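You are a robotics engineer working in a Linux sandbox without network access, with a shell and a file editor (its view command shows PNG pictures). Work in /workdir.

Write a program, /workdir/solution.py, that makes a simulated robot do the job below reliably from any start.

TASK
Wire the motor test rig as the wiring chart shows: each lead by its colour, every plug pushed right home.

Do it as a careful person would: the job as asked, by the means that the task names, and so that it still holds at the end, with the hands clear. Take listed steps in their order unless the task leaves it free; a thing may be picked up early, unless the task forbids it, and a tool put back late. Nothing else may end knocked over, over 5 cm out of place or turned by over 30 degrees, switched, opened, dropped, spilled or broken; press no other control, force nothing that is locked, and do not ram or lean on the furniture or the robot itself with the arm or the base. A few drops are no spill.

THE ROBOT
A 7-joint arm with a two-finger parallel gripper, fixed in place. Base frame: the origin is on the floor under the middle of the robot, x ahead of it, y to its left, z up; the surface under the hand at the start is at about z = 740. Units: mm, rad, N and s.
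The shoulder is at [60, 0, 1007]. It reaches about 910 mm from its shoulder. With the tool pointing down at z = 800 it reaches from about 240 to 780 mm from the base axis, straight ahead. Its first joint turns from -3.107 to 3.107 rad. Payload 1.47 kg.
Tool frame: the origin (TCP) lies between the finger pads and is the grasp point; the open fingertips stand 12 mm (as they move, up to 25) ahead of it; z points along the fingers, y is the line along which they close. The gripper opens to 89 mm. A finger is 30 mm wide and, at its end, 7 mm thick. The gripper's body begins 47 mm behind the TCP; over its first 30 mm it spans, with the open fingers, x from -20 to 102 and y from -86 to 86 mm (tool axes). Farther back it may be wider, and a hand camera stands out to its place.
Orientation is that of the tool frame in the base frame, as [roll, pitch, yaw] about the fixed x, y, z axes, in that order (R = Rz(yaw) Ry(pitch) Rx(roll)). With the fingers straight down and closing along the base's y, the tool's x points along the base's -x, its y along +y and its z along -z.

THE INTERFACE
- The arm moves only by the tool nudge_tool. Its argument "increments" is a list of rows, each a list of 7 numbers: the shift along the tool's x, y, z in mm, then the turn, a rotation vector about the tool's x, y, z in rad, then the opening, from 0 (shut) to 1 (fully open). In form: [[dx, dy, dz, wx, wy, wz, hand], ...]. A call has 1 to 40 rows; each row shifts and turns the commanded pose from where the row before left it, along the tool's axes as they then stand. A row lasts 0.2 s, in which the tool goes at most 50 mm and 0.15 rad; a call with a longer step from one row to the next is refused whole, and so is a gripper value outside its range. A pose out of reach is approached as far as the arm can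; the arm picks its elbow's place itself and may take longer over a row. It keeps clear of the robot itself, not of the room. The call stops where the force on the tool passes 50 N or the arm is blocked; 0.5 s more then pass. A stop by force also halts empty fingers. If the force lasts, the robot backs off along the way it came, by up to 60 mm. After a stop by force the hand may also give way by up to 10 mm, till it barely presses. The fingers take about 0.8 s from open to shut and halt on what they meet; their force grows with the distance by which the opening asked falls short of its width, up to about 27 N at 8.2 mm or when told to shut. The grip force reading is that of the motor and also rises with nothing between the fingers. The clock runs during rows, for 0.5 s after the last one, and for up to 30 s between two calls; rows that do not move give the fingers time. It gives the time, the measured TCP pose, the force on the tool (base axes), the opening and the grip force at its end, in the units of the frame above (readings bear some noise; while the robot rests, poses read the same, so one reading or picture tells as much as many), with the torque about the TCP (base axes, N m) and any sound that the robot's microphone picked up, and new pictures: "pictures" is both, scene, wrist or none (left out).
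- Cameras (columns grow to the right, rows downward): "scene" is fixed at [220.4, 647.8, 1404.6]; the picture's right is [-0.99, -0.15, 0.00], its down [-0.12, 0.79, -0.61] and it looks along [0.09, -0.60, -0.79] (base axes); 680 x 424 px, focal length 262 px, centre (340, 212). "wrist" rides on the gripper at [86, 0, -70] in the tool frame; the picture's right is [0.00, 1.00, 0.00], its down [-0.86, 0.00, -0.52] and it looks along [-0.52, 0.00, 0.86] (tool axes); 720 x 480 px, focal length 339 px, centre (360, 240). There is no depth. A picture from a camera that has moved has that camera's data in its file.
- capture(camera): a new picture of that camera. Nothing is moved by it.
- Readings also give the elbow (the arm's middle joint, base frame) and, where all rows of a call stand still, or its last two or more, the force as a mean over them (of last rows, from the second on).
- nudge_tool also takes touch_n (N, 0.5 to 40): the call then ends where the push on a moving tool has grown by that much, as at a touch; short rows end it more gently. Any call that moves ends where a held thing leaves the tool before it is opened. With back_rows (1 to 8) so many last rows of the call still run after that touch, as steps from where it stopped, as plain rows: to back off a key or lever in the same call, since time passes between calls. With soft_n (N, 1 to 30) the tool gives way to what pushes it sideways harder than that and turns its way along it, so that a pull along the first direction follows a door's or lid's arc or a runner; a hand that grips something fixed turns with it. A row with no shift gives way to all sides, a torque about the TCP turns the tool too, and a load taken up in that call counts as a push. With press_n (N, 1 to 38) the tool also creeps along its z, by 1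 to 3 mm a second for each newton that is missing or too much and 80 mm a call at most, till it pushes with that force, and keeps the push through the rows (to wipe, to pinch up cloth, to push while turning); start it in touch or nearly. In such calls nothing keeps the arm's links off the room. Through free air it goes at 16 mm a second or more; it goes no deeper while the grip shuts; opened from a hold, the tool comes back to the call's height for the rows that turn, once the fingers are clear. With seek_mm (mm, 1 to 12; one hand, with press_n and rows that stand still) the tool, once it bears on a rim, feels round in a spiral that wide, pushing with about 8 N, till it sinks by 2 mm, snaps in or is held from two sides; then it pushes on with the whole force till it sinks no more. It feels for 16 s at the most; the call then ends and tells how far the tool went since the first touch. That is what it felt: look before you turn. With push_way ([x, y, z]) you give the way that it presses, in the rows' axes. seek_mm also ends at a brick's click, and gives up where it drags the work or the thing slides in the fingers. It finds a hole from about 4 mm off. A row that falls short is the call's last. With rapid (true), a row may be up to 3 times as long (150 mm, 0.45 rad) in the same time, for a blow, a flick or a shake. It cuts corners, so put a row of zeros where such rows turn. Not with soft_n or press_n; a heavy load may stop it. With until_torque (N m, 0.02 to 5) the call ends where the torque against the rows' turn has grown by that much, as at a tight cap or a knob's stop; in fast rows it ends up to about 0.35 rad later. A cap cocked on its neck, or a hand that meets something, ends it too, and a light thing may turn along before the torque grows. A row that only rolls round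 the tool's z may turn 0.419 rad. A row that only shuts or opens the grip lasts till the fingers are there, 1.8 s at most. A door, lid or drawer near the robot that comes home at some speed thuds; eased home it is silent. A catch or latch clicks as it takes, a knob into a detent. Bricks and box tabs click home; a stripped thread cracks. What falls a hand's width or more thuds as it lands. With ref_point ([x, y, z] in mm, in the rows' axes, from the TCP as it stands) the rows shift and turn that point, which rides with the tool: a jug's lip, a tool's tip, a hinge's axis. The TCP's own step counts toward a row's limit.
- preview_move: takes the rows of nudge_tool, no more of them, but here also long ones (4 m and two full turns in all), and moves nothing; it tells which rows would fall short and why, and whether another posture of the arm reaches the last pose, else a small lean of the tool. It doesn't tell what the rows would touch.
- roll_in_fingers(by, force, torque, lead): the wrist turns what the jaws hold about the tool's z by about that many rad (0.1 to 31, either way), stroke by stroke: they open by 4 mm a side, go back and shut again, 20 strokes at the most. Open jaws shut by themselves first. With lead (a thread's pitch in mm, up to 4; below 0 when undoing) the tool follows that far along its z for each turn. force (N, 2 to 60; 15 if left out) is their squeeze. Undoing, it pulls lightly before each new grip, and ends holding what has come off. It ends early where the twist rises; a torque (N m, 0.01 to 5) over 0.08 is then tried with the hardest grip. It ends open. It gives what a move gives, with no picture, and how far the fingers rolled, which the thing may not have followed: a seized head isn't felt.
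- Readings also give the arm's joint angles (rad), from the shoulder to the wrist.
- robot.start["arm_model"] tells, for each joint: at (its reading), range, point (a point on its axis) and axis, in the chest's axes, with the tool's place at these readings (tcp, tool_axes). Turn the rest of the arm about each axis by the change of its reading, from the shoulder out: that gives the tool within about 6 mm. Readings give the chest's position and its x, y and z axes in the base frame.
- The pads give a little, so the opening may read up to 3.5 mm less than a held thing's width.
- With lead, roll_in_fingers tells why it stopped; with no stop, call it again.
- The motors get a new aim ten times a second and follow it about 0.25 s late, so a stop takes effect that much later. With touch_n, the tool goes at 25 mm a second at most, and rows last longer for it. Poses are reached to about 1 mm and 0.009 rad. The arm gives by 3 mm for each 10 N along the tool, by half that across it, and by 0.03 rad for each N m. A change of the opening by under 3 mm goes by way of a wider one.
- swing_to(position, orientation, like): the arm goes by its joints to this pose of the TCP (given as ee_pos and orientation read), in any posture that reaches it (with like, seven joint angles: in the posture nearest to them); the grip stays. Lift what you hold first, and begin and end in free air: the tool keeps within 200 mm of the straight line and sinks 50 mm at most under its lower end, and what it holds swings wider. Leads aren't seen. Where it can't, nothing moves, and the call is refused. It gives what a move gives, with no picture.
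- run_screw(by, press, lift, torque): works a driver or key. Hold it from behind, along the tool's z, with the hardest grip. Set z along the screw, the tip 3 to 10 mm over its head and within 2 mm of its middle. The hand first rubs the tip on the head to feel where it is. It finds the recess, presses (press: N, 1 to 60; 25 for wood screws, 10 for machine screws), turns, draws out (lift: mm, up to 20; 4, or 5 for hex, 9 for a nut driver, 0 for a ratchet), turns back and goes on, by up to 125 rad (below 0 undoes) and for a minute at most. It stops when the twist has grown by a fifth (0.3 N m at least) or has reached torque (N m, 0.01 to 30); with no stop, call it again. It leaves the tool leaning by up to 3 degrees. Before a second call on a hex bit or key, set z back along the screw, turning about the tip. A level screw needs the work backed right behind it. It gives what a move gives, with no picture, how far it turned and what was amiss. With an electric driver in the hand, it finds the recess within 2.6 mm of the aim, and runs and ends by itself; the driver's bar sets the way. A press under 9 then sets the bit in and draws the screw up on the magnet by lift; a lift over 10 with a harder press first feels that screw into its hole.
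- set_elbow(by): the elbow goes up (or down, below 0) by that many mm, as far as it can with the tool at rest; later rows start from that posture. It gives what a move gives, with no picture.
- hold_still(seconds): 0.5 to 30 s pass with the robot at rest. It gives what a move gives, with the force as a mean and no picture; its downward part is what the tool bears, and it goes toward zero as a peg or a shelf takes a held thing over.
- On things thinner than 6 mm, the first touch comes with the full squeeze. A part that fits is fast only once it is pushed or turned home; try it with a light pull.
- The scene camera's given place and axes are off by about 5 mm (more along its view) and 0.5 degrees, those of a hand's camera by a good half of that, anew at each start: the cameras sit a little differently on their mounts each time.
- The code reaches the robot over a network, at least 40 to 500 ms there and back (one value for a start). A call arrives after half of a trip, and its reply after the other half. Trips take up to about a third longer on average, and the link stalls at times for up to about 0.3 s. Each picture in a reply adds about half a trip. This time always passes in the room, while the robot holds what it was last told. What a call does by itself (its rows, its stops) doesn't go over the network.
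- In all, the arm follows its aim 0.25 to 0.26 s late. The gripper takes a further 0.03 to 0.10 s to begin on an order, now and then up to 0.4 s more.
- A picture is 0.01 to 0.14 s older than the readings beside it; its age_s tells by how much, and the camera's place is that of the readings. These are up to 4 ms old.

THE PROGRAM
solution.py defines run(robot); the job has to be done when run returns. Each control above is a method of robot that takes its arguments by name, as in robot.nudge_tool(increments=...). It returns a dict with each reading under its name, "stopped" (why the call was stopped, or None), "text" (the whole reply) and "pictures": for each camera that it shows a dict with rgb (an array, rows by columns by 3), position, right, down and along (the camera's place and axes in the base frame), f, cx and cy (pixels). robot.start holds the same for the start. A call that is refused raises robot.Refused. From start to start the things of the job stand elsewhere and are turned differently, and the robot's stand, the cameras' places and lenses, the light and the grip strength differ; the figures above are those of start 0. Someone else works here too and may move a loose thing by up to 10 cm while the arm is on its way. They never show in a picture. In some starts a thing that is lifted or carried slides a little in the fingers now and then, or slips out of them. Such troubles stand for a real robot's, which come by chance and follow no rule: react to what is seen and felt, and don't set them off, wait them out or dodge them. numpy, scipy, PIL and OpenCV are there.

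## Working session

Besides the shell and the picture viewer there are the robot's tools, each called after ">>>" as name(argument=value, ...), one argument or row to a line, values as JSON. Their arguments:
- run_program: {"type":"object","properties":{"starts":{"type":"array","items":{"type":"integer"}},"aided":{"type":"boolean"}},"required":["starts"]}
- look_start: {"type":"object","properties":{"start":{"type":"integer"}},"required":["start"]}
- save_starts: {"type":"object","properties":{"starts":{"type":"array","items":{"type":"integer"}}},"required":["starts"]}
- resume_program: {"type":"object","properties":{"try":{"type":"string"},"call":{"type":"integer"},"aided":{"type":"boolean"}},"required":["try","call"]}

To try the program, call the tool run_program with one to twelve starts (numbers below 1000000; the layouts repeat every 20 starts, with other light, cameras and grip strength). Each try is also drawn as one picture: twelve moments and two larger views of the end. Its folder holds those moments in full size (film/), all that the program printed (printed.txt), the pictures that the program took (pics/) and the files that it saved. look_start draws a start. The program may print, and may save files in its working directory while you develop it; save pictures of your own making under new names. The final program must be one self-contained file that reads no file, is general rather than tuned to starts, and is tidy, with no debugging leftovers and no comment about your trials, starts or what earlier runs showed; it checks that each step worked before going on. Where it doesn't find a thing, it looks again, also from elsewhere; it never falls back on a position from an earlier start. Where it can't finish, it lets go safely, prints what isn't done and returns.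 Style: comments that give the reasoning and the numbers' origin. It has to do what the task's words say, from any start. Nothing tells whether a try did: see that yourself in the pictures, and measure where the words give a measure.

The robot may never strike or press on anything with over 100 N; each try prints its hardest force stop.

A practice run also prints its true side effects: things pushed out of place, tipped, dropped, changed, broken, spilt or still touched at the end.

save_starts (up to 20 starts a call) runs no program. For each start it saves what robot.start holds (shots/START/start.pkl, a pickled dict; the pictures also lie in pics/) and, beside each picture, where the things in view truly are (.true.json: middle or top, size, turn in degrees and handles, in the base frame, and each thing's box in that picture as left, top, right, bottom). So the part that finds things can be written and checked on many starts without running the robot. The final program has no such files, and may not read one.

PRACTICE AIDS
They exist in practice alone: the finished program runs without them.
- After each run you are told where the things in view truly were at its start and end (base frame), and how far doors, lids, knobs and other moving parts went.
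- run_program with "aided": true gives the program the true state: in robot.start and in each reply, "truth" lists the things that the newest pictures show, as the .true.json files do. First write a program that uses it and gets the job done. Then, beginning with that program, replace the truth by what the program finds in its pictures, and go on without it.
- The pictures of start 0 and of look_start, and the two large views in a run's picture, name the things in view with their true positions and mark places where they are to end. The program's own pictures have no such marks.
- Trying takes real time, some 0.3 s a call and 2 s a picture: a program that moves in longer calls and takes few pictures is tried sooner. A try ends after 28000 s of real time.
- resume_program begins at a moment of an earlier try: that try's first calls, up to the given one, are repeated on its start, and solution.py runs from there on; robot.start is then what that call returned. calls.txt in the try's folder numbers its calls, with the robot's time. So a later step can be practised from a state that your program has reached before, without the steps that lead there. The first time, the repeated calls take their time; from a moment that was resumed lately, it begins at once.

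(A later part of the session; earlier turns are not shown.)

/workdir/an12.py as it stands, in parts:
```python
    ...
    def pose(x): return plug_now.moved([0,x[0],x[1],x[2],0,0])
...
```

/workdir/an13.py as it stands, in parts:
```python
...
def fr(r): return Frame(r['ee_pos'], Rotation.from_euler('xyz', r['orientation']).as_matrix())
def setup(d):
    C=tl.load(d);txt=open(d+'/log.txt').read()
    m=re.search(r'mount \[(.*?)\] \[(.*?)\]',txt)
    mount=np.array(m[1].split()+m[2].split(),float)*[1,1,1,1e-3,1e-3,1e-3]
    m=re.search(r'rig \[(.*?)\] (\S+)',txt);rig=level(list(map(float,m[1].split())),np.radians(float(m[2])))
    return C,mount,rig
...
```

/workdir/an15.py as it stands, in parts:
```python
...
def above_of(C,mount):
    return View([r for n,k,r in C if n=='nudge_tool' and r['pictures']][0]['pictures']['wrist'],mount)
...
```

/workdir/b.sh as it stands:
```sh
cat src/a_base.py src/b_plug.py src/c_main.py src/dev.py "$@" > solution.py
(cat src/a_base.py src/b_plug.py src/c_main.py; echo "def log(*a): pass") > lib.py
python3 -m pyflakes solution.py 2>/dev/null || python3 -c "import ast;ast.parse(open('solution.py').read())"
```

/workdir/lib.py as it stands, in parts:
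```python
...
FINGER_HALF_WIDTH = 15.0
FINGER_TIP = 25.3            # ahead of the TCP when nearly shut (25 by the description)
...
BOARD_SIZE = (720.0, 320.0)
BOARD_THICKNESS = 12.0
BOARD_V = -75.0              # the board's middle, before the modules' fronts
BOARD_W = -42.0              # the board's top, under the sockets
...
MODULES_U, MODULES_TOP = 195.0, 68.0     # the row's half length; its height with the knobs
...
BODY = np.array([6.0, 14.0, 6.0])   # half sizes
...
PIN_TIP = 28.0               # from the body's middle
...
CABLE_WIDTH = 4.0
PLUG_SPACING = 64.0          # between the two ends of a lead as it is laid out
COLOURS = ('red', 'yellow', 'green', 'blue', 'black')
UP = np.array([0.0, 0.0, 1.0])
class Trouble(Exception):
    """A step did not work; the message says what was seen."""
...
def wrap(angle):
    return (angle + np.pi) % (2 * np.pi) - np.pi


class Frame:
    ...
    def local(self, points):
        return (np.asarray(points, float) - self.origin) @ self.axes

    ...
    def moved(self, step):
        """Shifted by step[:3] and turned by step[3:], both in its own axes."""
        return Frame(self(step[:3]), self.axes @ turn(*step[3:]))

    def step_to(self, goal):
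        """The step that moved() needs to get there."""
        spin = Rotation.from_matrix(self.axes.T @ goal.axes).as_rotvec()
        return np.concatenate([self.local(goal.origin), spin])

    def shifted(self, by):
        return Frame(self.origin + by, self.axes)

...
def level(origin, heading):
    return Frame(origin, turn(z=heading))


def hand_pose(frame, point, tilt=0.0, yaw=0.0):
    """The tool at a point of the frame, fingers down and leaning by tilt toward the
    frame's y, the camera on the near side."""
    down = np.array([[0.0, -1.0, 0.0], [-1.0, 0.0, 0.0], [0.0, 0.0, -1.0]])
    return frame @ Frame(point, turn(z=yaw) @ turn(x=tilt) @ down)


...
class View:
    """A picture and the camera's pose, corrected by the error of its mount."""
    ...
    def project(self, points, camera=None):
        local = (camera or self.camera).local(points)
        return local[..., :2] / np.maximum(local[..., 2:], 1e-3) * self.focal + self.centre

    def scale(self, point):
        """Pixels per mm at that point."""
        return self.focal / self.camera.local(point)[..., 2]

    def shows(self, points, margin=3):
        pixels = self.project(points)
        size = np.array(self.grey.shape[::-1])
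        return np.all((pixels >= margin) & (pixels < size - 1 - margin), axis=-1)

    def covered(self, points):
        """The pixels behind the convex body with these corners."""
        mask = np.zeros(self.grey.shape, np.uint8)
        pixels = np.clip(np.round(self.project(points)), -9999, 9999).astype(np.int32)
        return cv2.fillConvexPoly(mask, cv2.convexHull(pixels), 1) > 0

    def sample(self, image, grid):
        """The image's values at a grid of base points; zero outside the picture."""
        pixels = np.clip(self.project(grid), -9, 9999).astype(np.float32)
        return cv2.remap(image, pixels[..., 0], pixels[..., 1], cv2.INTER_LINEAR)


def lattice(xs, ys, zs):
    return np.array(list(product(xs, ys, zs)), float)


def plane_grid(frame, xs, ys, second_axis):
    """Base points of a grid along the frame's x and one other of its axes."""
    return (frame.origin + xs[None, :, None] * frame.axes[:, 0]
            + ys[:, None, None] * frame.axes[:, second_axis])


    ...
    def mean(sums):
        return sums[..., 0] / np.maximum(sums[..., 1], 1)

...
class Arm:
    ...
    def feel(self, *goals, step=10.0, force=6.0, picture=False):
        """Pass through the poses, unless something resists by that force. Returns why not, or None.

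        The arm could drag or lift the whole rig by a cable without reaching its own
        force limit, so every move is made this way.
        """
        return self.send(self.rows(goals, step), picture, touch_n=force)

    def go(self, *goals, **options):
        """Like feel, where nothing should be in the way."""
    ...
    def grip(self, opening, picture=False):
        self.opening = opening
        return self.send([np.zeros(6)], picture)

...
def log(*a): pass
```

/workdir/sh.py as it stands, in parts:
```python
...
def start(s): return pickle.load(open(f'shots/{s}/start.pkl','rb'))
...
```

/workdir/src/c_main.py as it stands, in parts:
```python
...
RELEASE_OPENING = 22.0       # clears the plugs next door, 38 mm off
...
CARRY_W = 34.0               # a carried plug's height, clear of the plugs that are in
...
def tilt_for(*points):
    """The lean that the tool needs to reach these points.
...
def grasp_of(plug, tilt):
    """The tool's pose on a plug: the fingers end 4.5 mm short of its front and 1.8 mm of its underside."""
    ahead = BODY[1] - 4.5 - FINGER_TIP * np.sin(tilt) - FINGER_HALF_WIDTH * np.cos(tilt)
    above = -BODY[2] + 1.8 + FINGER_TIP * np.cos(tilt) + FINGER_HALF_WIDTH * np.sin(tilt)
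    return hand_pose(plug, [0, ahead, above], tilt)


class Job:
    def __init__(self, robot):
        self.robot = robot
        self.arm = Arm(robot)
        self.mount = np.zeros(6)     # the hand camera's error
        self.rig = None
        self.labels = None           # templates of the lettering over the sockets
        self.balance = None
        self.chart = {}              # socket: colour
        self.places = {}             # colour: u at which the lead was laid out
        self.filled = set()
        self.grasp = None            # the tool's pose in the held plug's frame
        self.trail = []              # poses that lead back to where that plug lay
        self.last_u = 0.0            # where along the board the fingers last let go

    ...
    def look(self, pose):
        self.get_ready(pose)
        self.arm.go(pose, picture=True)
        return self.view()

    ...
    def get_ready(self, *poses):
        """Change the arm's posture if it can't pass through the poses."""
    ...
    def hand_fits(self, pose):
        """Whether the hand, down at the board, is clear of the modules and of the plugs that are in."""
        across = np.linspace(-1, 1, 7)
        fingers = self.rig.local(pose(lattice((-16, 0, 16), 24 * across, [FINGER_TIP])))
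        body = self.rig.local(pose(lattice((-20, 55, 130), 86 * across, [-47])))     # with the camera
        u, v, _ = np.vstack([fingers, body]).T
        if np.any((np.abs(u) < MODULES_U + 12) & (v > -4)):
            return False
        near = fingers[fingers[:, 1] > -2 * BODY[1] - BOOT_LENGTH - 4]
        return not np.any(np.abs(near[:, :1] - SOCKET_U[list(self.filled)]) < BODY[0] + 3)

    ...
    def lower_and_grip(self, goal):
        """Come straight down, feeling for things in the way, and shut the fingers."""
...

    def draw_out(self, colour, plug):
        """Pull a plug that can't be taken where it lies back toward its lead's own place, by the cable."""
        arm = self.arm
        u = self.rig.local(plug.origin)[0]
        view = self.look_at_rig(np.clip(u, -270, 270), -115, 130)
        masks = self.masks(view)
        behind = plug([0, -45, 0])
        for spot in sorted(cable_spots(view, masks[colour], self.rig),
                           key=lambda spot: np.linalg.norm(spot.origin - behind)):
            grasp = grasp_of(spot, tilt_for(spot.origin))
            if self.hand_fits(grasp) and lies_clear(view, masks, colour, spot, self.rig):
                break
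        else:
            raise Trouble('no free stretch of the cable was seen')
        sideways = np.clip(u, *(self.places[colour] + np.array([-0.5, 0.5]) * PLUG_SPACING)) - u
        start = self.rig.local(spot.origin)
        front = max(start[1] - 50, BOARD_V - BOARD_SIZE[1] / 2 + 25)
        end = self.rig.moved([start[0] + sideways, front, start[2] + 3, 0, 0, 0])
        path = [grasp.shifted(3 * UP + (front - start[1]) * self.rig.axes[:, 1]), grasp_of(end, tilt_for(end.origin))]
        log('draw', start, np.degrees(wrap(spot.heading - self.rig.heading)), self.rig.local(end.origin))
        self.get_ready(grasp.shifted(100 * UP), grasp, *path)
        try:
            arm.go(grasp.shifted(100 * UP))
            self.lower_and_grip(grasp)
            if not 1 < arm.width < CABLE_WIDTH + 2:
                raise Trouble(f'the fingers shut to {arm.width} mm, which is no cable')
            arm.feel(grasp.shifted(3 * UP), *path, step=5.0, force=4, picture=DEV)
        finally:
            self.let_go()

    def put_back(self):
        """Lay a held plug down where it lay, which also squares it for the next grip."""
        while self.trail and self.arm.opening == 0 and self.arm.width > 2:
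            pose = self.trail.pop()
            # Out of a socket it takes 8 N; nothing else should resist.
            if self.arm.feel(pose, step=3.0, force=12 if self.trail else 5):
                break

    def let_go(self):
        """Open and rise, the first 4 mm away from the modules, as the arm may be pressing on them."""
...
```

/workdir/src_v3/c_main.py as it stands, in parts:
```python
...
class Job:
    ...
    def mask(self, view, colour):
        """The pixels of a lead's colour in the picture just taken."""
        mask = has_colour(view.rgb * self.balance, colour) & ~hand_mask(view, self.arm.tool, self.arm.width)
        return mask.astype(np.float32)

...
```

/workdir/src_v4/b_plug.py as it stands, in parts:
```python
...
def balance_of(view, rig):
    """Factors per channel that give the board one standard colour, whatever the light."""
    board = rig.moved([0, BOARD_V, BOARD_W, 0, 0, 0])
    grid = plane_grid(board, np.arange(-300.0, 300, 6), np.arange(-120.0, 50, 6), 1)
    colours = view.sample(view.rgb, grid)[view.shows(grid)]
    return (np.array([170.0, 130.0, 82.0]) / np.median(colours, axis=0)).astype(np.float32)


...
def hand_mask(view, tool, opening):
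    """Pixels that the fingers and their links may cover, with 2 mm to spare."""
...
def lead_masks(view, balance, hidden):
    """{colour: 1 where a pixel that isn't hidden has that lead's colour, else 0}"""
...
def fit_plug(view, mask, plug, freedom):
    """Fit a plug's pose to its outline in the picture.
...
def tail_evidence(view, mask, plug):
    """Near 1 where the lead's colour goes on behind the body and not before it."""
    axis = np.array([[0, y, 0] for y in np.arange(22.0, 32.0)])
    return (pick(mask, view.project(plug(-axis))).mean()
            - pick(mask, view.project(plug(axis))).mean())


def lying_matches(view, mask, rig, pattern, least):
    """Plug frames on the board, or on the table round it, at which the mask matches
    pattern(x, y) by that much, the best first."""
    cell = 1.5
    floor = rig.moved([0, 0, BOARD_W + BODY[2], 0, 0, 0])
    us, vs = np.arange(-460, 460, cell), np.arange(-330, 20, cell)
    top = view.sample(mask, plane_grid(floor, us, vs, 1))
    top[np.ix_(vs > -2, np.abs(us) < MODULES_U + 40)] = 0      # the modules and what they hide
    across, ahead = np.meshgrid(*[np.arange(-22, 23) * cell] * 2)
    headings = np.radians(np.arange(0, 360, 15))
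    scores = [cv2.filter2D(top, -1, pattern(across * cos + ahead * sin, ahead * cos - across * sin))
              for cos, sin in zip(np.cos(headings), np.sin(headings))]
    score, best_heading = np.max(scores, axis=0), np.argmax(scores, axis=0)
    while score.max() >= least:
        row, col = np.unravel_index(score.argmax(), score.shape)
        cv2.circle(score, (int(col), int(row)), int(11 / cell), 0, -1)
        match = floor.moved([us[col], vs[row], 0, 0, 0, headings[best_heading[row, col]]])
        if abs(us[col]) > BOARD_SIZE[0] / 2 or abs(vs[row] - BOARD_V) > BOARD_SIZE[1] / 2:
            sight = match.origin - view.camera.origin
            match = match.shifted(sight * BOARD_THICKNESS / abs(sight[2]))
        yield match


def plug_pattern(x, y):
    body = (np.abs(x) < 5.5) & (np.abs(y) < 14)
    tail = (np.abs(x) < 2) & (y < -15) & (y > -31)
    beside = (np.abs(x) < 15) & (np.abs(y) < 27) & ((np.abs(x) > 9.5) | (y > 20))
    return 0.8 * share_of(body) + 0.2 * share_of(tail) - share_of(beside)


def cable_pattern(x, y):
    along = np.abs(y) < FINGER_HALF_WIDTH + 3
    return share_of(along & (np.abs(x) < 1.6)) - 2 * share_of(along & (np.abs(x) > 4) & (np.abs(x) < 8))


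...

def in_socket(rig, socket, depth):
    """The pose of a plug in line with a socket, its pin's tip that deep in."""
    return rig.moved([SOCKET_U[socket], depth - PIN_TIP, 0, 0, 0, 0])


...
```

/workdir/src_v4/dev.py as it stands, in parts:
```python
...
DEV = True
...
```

```bash
cd /workdir; for d in runs/019_start*; do echo "$d: trouble $(grep -c TROUBLE $d/log.txt) sought $(grep -c ^sought $d/log.txt) regrip $(grep -c ^regrip $d/log.txt) pitch: $(grep ^pitch $d/log.txt | awk '{printf "%s ",$2}') | inspect: $(grep ^inspect $d/log.txt | tail -10 | awk '{printf "%s ",$4}')"; done; tail -1 runs/019_start22/log.txt
```

```text
runs/019_start2000: trouble 0 sought 0 regrip 0 pitch: -1.21 1.15  | inspect: 14.5 14.25 14.25 13.5 14.75 14.25 14.25 14.5 14.0 14.75 
runs/019_start2101: trouble 0 sought 0 regrip 0 pitch: -1.34 -1.19  | inspect: 13.75 13.25 13.25 13.0 13.25 13.0 12.25 13.5 13.0 12.75 
runs/019_start22: trouble 0 sought 0 regrip 0 pitch: -1.42  | inspect: 14.0 14.0 14.0 14.0 14.25 13.75 13.75 14.0 13.75 13.75 
runs/019_start2203: trouble 0 sought 0 regrip 0 pitch:  | inspect: 13.75 13.0 13.25 12.75 13.5 13.25 13.0 13.0 12.5 13.75 
runs/019_start2304: trouble 0 sought 0 regrip 0 pitch:  | inspect: 14.75 14.25 14.25 14.25 14.25 14.5 13.25 14.0 14.0 14.25 
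runs/019_start2405: trouble 0 sought 0 regrip 1 pitch:  | inspect: 13.25 13.0 12.75 13.0 13.0 12.0 12.75 13.0 12.75 14.0 
runs/019_start2506: trouble 0 sought 0 regrip 0 pitch: -2.29  | inspect: 13.75 13.0 13.25 12.5 13.25 13.25 12.25 13.25 13.25 13.0 
runs/019_start2607: trouble 0 sought 1 regrip 0 pitch:  | inspect: 13.75 13.75 13.75 13.5 14.25 14.25 14.25 15.0 14.5 14.75 
runs/019_start2708: trouble 0 sought 0 regrip 0 pitch:  | inspect: 13.25 13.0 13.0 13.0 13.75 13.5 13.0 13.75 13.75 14.0 
runs/019_start2809: trouble 0 sought 0 regrip 0 pitch:  | inspect: 14.5 14.25 14.25 13.75 14.25 14.75 14.5 15.0 15.25 14.75 
runs/019_start2910: trouble 0 sought 0 regrip 0 pitch: -1.46 -2.1  | inspect: 15.0 14.25 14.25 14.0 15.0 14.25 13.75 14.0 13.75 14.0 
runs/019_start3011: trouble 0 sought 0 regrip 0 pitch:  | inspect: 14.0 14.0 13.75 13.75 14.0 14.5 13.25 14.25 14.0 14.0 
real 831.98 cpu 54.51
```

View /workdir/runs/019_start2910/film.png

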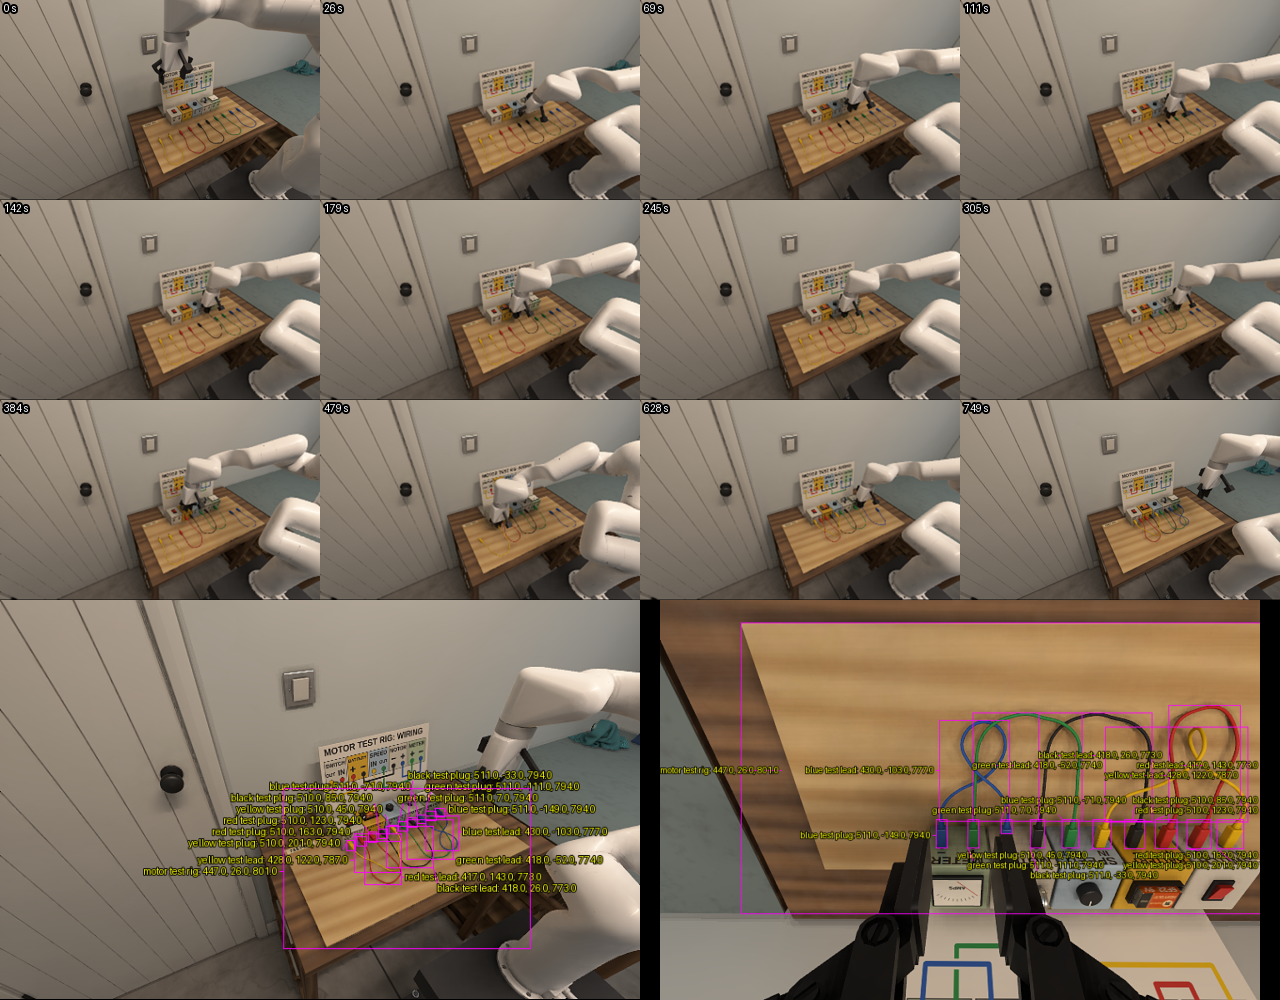

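```bash
cd /workdir && python3 final.py /workdir/solution_v4_clean.py && cp -r src/* src_v4/ && python3 - <<'E'
p='src/b_plug.py';s=open(p).read()
a=s.index('def lying_matches');b=s.index('def in_socket')
new='''def lying_matches(view, mask, rig):
    """Frames on the board, or on the table round it, at which the mask looks like a plug, the best first."""
    cell = 1.5
    floor = rig.moved([0, 0, BOARD_W + BODY[2], 0, 0, 0])
    us, vs = np.arange(-460, 460, cell), np.arange(-330, 20, cell)
    top = view.sample(mask, plane_grid(floor, us, vs, 1))
    top[np.ix_(vs > -2, np.abs(us) < MODULES_U + 40)] = 0      # the modules and what they hide
    across, ahead = np.meshgrid(*[np.arange(-22, 23) * cell] * 2)
    headings = np.radians(np.arange(0, 360, 15))
    scores = [cv2.filter2D(top, -1, plug_pattern(across * cos + ahead * sin, ahead * cos - across * sin))
              for cos, sin in zip(np.cos(headings), np.sin(headings))]
    score, best_heading = np.max(scores, axis=0), np.argmax(scores, axis=0)
    while score.max() >= 0.55:       # a bare cable scores 0.5
        row, col = np.unravel_index(score.argmax(), score.shape)
        cv2.circle(score, (int(col), int(row)), int(11 / cell), 0, -1)
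        match = floor.moved([us[col], vs[row], 0, 0, 0, headings[best_heading[row, col]]])
        if abs(us[col]) > BOARD_SIZE[0] / 2 or abs(vs[row] - BOARD_V) > BOARD_SIZE[1] / 2:
            sight = match.origin - view.camera.origin
            match = match.shifted(sight * BOARD_THICKNESS / abs(sight[2]))
        yield match


def lying_plugs(view, mask, rig):
    """Poses of the loose plugs of the mask's colour, the clearest first."""
    plugs = []
    for guess in islice(lying_matches(view, mask, rig), 6):
        plug, quality = fit_plug(view, mask, guess, [4, 4, 0, 0, 0, 0.3])
        evidence = tail_evidence(view, mask, plug)
        if evidence < 0:
            plug = plug.moved([0, 0, 0, 0, 0, np.pi])
        if quality > 0.45:
            plugs.append((quality + 0.3 * abs(evidence), plug))
    distinct = []
    for _, plug in sorted(plugs, key=lambda entry: -entry[0]):
        if not any(np.all(np.abs(other.local(plug.origin))[:2] < [9, 27]) for other in distinct):
            distinct.append(plug)
    return distinct


def modules_mask(view, rig):
    return view.covered(rig(lattice((-MODULES_U - 3, MODULES_U + 3), (-3, 70), (BOARD_W, MODULES_TOP))))


def lies_clear(view, masks, colour, plug, rig):
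    """Whether nothing else of any lead is seen where the open fingers go down to the plug.

    A cable that got between them too would catch on their pads.
    """
    room = view.covered(plug(lattice((-23, 23), (-23, 12), (-BODY[2], -BOARD_W)))) & ~modules_mask(view, rig)
    own = view.covered(plug(lattice((-9, 9), (-40, 50), (-BODY[2], BODY[2]))))
    pin = view.covered(plug(lattice((-5, 5), (BODY[1] - 2, PIN_TIP + 4), (-BODY[2], BODY[2]))))
    pixels = sum(mask[room & ~(own if name == colour else pin)].sum() for name, mask in masks.items())
    log('    clutter', pixels / view.scale(plug.origin) ** 2)
    return pixels / view.scale(plug.origin) ** 2 < 8 * CABLE_WIDTH      # 8 mm of cable


def lead_points(looks, rig, u):
    """{colour: points of that lead, 2 mm apart, in the rig's frame} over the board round u.

    A cable may stand in the air. A point counts where all of the looks (view, masks)
    but one, in which it may be hidden, show the lead's colour.
    """
    grid = np.mgrid[u - 160:u + 160:2, -230:-25:2, BOARD_W - 4:CARRY_W + 30:2].reshape(3, -1).T
    misses = 0
    for view, masks in looks:
        colours = np.dstack([masks[colour] for colour in COLOURS]) * ~modules_mask(view, rig)[..., None]
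        cols, rows = np.round(view.project(rig(grid))).astype(int).T
        misses += 1 - colours[rows % len(colours), cols % colours.shape[1]] * view.shows(rig(grid))[:, None]
    return {colour: grid[count < 1.5] for colour, count in zip(COLOURS, misses.T)}


def cable_spots(points, colour):
    """Frames (in the rig's) on the lead, y along it, where it is about level and has room for the fingers."""
    own = points[colour]
    others = np.vstack([points[name] for name in COLOURS if name != colour])
    for point in own[::5]:
        stretch = own[np.linalg.norm(own - point, axis=1) < FINGER_HALF_WIDTH + 3]
        middle = stretch.mean(axis=0)
        spread, axes = np.linalg.eigh((stretch - middle).T @ (stretch - middle) / len(stretch))
        along = axes[:, 2]
        # An unbroken stretch of 36 mm scatters by 10 mm along itself.
        if spread[2] < 8.5 ** 2 or abs(along[2]) > 0.5:
            continue
        spot = level(middle, np.arctan2(-along[0], along[1]))
        x, y, z = spot.local(np.vstack([own[np.abs(spot.local(own)[:, 0]) > 8], others])).T
        if np.sum((np.abs(x) < 19) & (np.abs(y) < FINGER_HALF_WIDTH + 2) & (z > -7)) < 10:     # 3 mm of cable
            yield spot


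'''
pat=s[s.index('def plug_pattern'):s.index('def cable_pattern')]
s=s[:a]+pat+new+s[b:]
open(p,'w').write(s)

p='src/c_main.py';s=open(p).read()
a=s.index('    def draw_out');b=s.index('    def put_back')
new='''    def pinch_for(self, colour, plug):
        """The tool's pose for pinching the cable as near behind a plug as there is room."""
        u = np.clip(self.rig.local(plug.origin)[0], -250, 250)
        looks = []
        for side, v, w in [(-70, -100, 150), (70, -100, 150), (40, -165, 130), (-40, -165, 130), (0, -70, 170)]:
            view = self.look(hand_pose(self.rig, [u + side, v, w], tilt_for(self.rig([u + side, v + 25, 0]))))
            looks.append((view, self.masks(view)))
        spots = [self.rig @ spot for spot in cable_spots(lead_points(looks, self.rig, u), colour)]
        log('spots', len(spots), u)
        for spot in sorted(spots, key=lambda spot: np.linalg.norm(spot.origin - plug([0, -40, 10]))):
            # The hand faces the modules, or the plug where the cable runs along the row.
            if spot.axes[:, 1] @ (self.rig.axes[:, 1] + 0.6 * plug.axes[:, 1]) < 0:
                spot = spot.moved([0, 0, 0, 0, 0, np.pi])
            # As for a plug, but with the fingertips 6 mm under the cable, or 0.5 mm over the board.
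            sink = min(2, self.rig.local(spot.origin)[2] - BOARD_W - 4.7)
            grasp = grasp_of(spot.moved([0, 5, -sink, 0, 0, 0]), tilt_for(spot.origin))
            tried = any(np.linalg.norm(spot.origin - point) < 15 for point in self.pinched)
            if self.hand_fits(grasp) and not tried:
                self.pinched.append(spot.origin)
                log('draw', self.rig.local(spot.origin), np.degrees(wrap(spot.heading - self.rig.heading)), sink)
                return grasp
        raise Trouble('no free stretch of the cable was seen')

    def draw_out(self, colour, plug):
        """Take a plug that can't be gripped where it lies back to its lead's own place, by the cable."""
        arm = self.arm
        grasp = self.pinch_for(colour, plug)
        u = np.clip(self.rig.local(plug.origin)[0], *(self.places[colour] + np.array([-0.5, 0.5]) * PLUG_SPACING))
        v = np.clip(self.rig.local(grasp.origin)[1] - 50, BOARD_V - BOARD_SIZE[1] / 2 + 25, -135)
        # It is lifted over the wiring and then drawn along the board, which lines the plug up.
        end = grasp_of(self.rig.moved([u, v, BOARD_W + BODY[2] + 3, 0, 0, 0]), tilt_for(self.rig([u, v, 0])))
        down = end.shifted(30 * self.rig.axes[:, 1])
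        height = self.rig([0, 0, CARRY_W + FINGER_TIP])[2]
        path = [pose.shifted(max(0, height - pose.origin[2]) * UP) for pose in (grasp, down)] + [down, end]
        self.get_ready(grasp.shifted(100 * UP), grasp, *path)
        try:
            arm.opening = RELEASE_OPENING
            arm.go(grasp.shifted(100 * UP))
            self.lower_and_grip(grasp)
            if arm.width < 1:
                raise Trouble('the fingers missed the cable')
            arm.feel(*path, step=5.0, force=4, picture=DEV)
        finally:
            self.let_go()

'''
s=s[:a]+new+s[b:]
s=s.replace('''        self.last_u = 0.0 ''','''        self.pinched = []            # places where a cable has been gripped, not to be tried twice
        self.last_u = 0.0 ''')
s=s.replace('''        u, v, _ = np.vstack([fingers, body]).T
        if np.any((np.abs(u) < MODULES_U + 12) & (v > -4)):''','''        u, v, w = np.vstack([fingers, body]).T
        if np.any((np.abs(u) < MODULES_U + 12) & (v > -4) & (w < MODULES_TOP + 4)):''')
open(p,'w').write(s)
E
cat > src/t_hard2.py <<'E'
# deliberate drops on the long carries
_carry_to=Job.carry_to
_S={}
def _rng(self): return _S.setdefault('rng',np.random.default_rng(int(self.robot.start['pictures']['wrist']['rgb'].sum())))
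def _carry2(self,pose,picture=False):
    rng=_rng(self)
    stage=len(self.trail)
    key=(len(self.filled))
    if stage==2 and np.linalg.norm(pose.origin-self.arm.aim.origin)>110 and key not in _S:
        _S[key]=1
        f=rng.uniform(0.35,1)
        self.arm.go(self.arm.aim.moved(self.arm.aim.step_to(pose)*f),step=5.0,force=8)
        self.arm.grip(24.0); self.arm.grip(0)
        log('DROP',stage,f,self.rig.local(self.arm.tool.origin))
        raise Trouble('DROP')
    _carry_to(self,pose,picture)
Job.carry_to=_carry2
def print(*a): log('PRINT',*a)
E
sh b.sh src/t_hard2.py && cat > cl.py <<'E'
from an13 import *
from an15 import above_of
import time
def draw(points,spots,rig,truth,colour):
    col=dict(red=(0,0,255),yellow=(0,200,230),green=(0,160,0),blue=(255,0,0),black=(0,0,0))
    u0=np.vstack(list(points.values()))[:,0].min()
    im=np.full((700,680,3),255,np.uint8)
    T=lambda p:(int((p[0]-u0)*2),int(-p[1]*2)); S=lambda p:(int((p[0]-u0)*2),int(600-p[2]*2))
    for c in sorted(points,key=lambda c:c==colour):
        for p in points[c]:
            cv2.circle(im,T(p),1,col[c],-1);cv2.circle(im,S(p),1,col[c],-1)
    for s in spots: cv2.circle(im,T(s.origin),2,(255,0,255),-1);cv2.circle(im,S(s.origin),2,(255,0,255),-1)
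    for t in truth or []:
        if t['name']==colour+' test plug':
            p=rig.local(t['centre']);cv2.circle(im,T(p),12,(200,100,0),1);cv2.circle(im,S(p),12,(200,100,0),1)
    return im
def looks_of(d,ks):
    C,mount,rig=setup(d);bal=balance_of(above_of(C,mount),rig);out=[]
    for k in ks:
        r=C[k][2];v=View(r['pictures']['wrist'],mount)
        out.append((v,lead_masks(v,bal,hand_mask(v,fr(r),r['gripper_width']))))
    return out,rig,r.get('truth')
if __name__=='__main__':
    for s in (23,30,36):
        d=f'runs/016_start{s}';C,mount,rig=setup(d)
        k0={23:270,30:210,36:240}[s]
        print(s,[(k,rig.local(fr(C[k][2]).origin).round().tolist()) for k in range(k0,k0+75) if C[k][2]['pictures']])
E
python3 cl.py
```

```text
1208 lines
23 [(278, [-18.0, -39.0, 99.0]), (280, [-269.0, -98.0, 129.0]), (282, [-260.0, -99.0, 129.0]), (284, [-130.0, -99.0, 130.0]), (286, [-38.0, -114.0, 131.0]), (289, [-19.0, -38.0, 98.0]), (291, [-269.0, -97.0, 128.0]), (293, [-259.0, -100.0, 130.0]), (295, [-130.0, -100.0, 131.0]), (297, [-45.0, -112.0, 130.0]), (306, [-18.0, -40.0, 97.0]), (308, [-268.0, -99.0, 129.0]), (310, [-30.0, -77.0, 39.0]), (314, [-30.0, -114.0, 128.0]), (317, [-17.0, -38.0, 96.0]), (319, [-267.0, -97.0, 130.0]), (321, [-259.0, -100.0, 130.0]), (323, [-32.0, -77.0, 40.0]), (327, [-30.0, -116.0, 129.0]), (330, [-19.0, -40.0, 97.0]), (332, [-269.0, -98.0, 131.0]), (334, [-32.0, -77.0, 39.0]), (338, [-29.0, -116.0, 128.0]), (341, [-20.0, -39.0, 96.0]), (343, [-175.0, -40.0, 97.0])]
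30 [(214, [-18.0, -39.0, 97.0]), (216, [-268.0, -97.0, 128.0]), (218, [-52.0, -113.0, 128.0]), (223, [-207.0, -59.0, -17.0]), (228, [-20.0, -40.0, 97.0]), (230, [-268.0, -100.0, 129.0]), (232, [-53.0, -113.0, 128.0]), (237, [-204.0, -62.0, -18.0]), (242, [-19.0, -39.0, 96.0]), (244, [-269.0, -97.0, 130.0]), (246, [-259.0, -98.0, 130.0]), (248, [-60.0, -113.0, 129.0]), (253, [-200.0, -69.0, -17.0]), (258, [-18.0, -39.0, 98.0]), (260, [-267.0, -99.0, 129.0]), (262, [-57.0, -113.0, 129.0]), (271, [-18.0, -38.0, 96.0]), (273, [-267.0, -98.0, 128.0]), (275, [-56.0, -114.0, 129.0]), (280, [-197.0, -78.0, -17.0])]
36 [(249, [-18.0, -39.0, 97.0]), (251, [-269.0, -97.0, 129.0]), (253, [-259.0, -98.0, 130.0]), (255, [-130.0, -96.0, 128.0]), (257, [-62.0, -115.0, 130.0]), (260, [-16.0, -41.0, 97.0]), (262, [-273.0, -96.0, 127.0]), (264, [-259.0, -98.0, 130.0]), (266, [-129.0, -99.0, 132.0]), (268, [-59.0, -113.0, 128.0]), (271, [-19.0, -37.0, 98.0]), (273, [-269.0, -99.0, 128.0]), (275, [-46.0, -113.0, 128.0]), (278, [-16.0, -39.0, 96.0]), (280, [-268.0, -97.0, 129.0]), (282, [-259.0, -97.0, 129.0]), (284, [-52.0, -113.0, 131.0]), (287, [-18.0, -36.0, 96.0]), (289, [-268.0, -96.0, 128.0]), (291, [-259.0, -98.0, 128.0]), (293, [-131.0, -98.0, 130.0]), (295, [-61.0, -114.0, 128.0]), (298, [-16.0, -37.0, 97.0]), (300, [-177.0, -40.0, 98.0]), (302, [-136.0, -38.0, 97.0]), (304, [-94.0, -37.0, 97.0]), (306, [-58.0, -39.0, 96.0]), (308, [-57.0, -63.0, 94.0]), (310, [-58.0, -29.0, 122.0]), (312, [-21.0, -40.0, 98.0]), (314, [22.0, -37.0, 95.0])]
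```

```bash
cd /workdir && python3 - <<'E'
from cl import *
ims=[]
for s,ks in ((23,(278,282,284,286,295)),(36,(249,253,255,257,300))):
    looks,rig,tr=looks_of(f'runs/016_start{s}',ks)
    t=time.time();P=lead_points(looks,rig,-110);t1=time.time();sp=list(cable_spots(P,'yellow'));print({c:len(P[c]) for c in P},len(sp),t1-t,time.time()-t1)
    ims.append(draw(P,sp,rig,tr,'yellow'))
cv2.imwrite('/tmp/m.png',np.hstack(ims))
E
```

```text
{'red': 817, 'yellow': 2223, 'green': 225, 'blue': 0, 'black': 570} 48 1.439284086227417 0.15099692344665527
{'red': 452, 'yellow': 1864, 'green': 26, 'blue': 0, 'black': 307} 40 1.3668057918548584 0.08783102035522461
```

View /tmp/m.png

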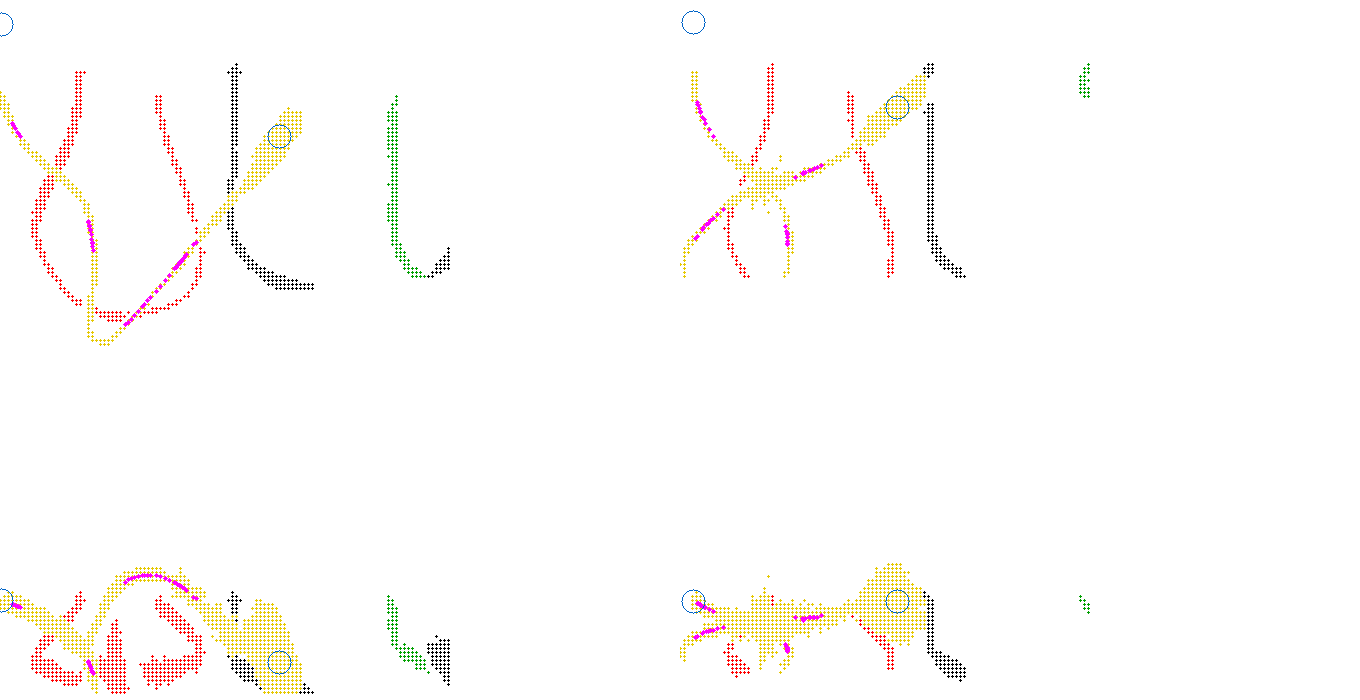

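```bash
cd /workdir && python3 - <<'E'
p='src/c_main.py';s=open(p).read()
a=s.index("        for side, v, w in [(-70");b=s.index("            looks.append")
s=s[:a]+'''        for side, v, w, lean in [(-70, -100, 150, 0), (-50, -140, 130, 0.25), (50, -140, 130, 0.25),
                                 (70, -100, 150, 0), (0, -70, 170, 0)]:
            view = self.look(hand_pose(self.rig, [u + side, v, w], max(lean, tilt_for(self.rig([u + side, v, 0])))))
'''+s[b:]
open(p,'w').write(s)
E
sh b.sh src/t_hard2.py
```

```text
(no output)
```

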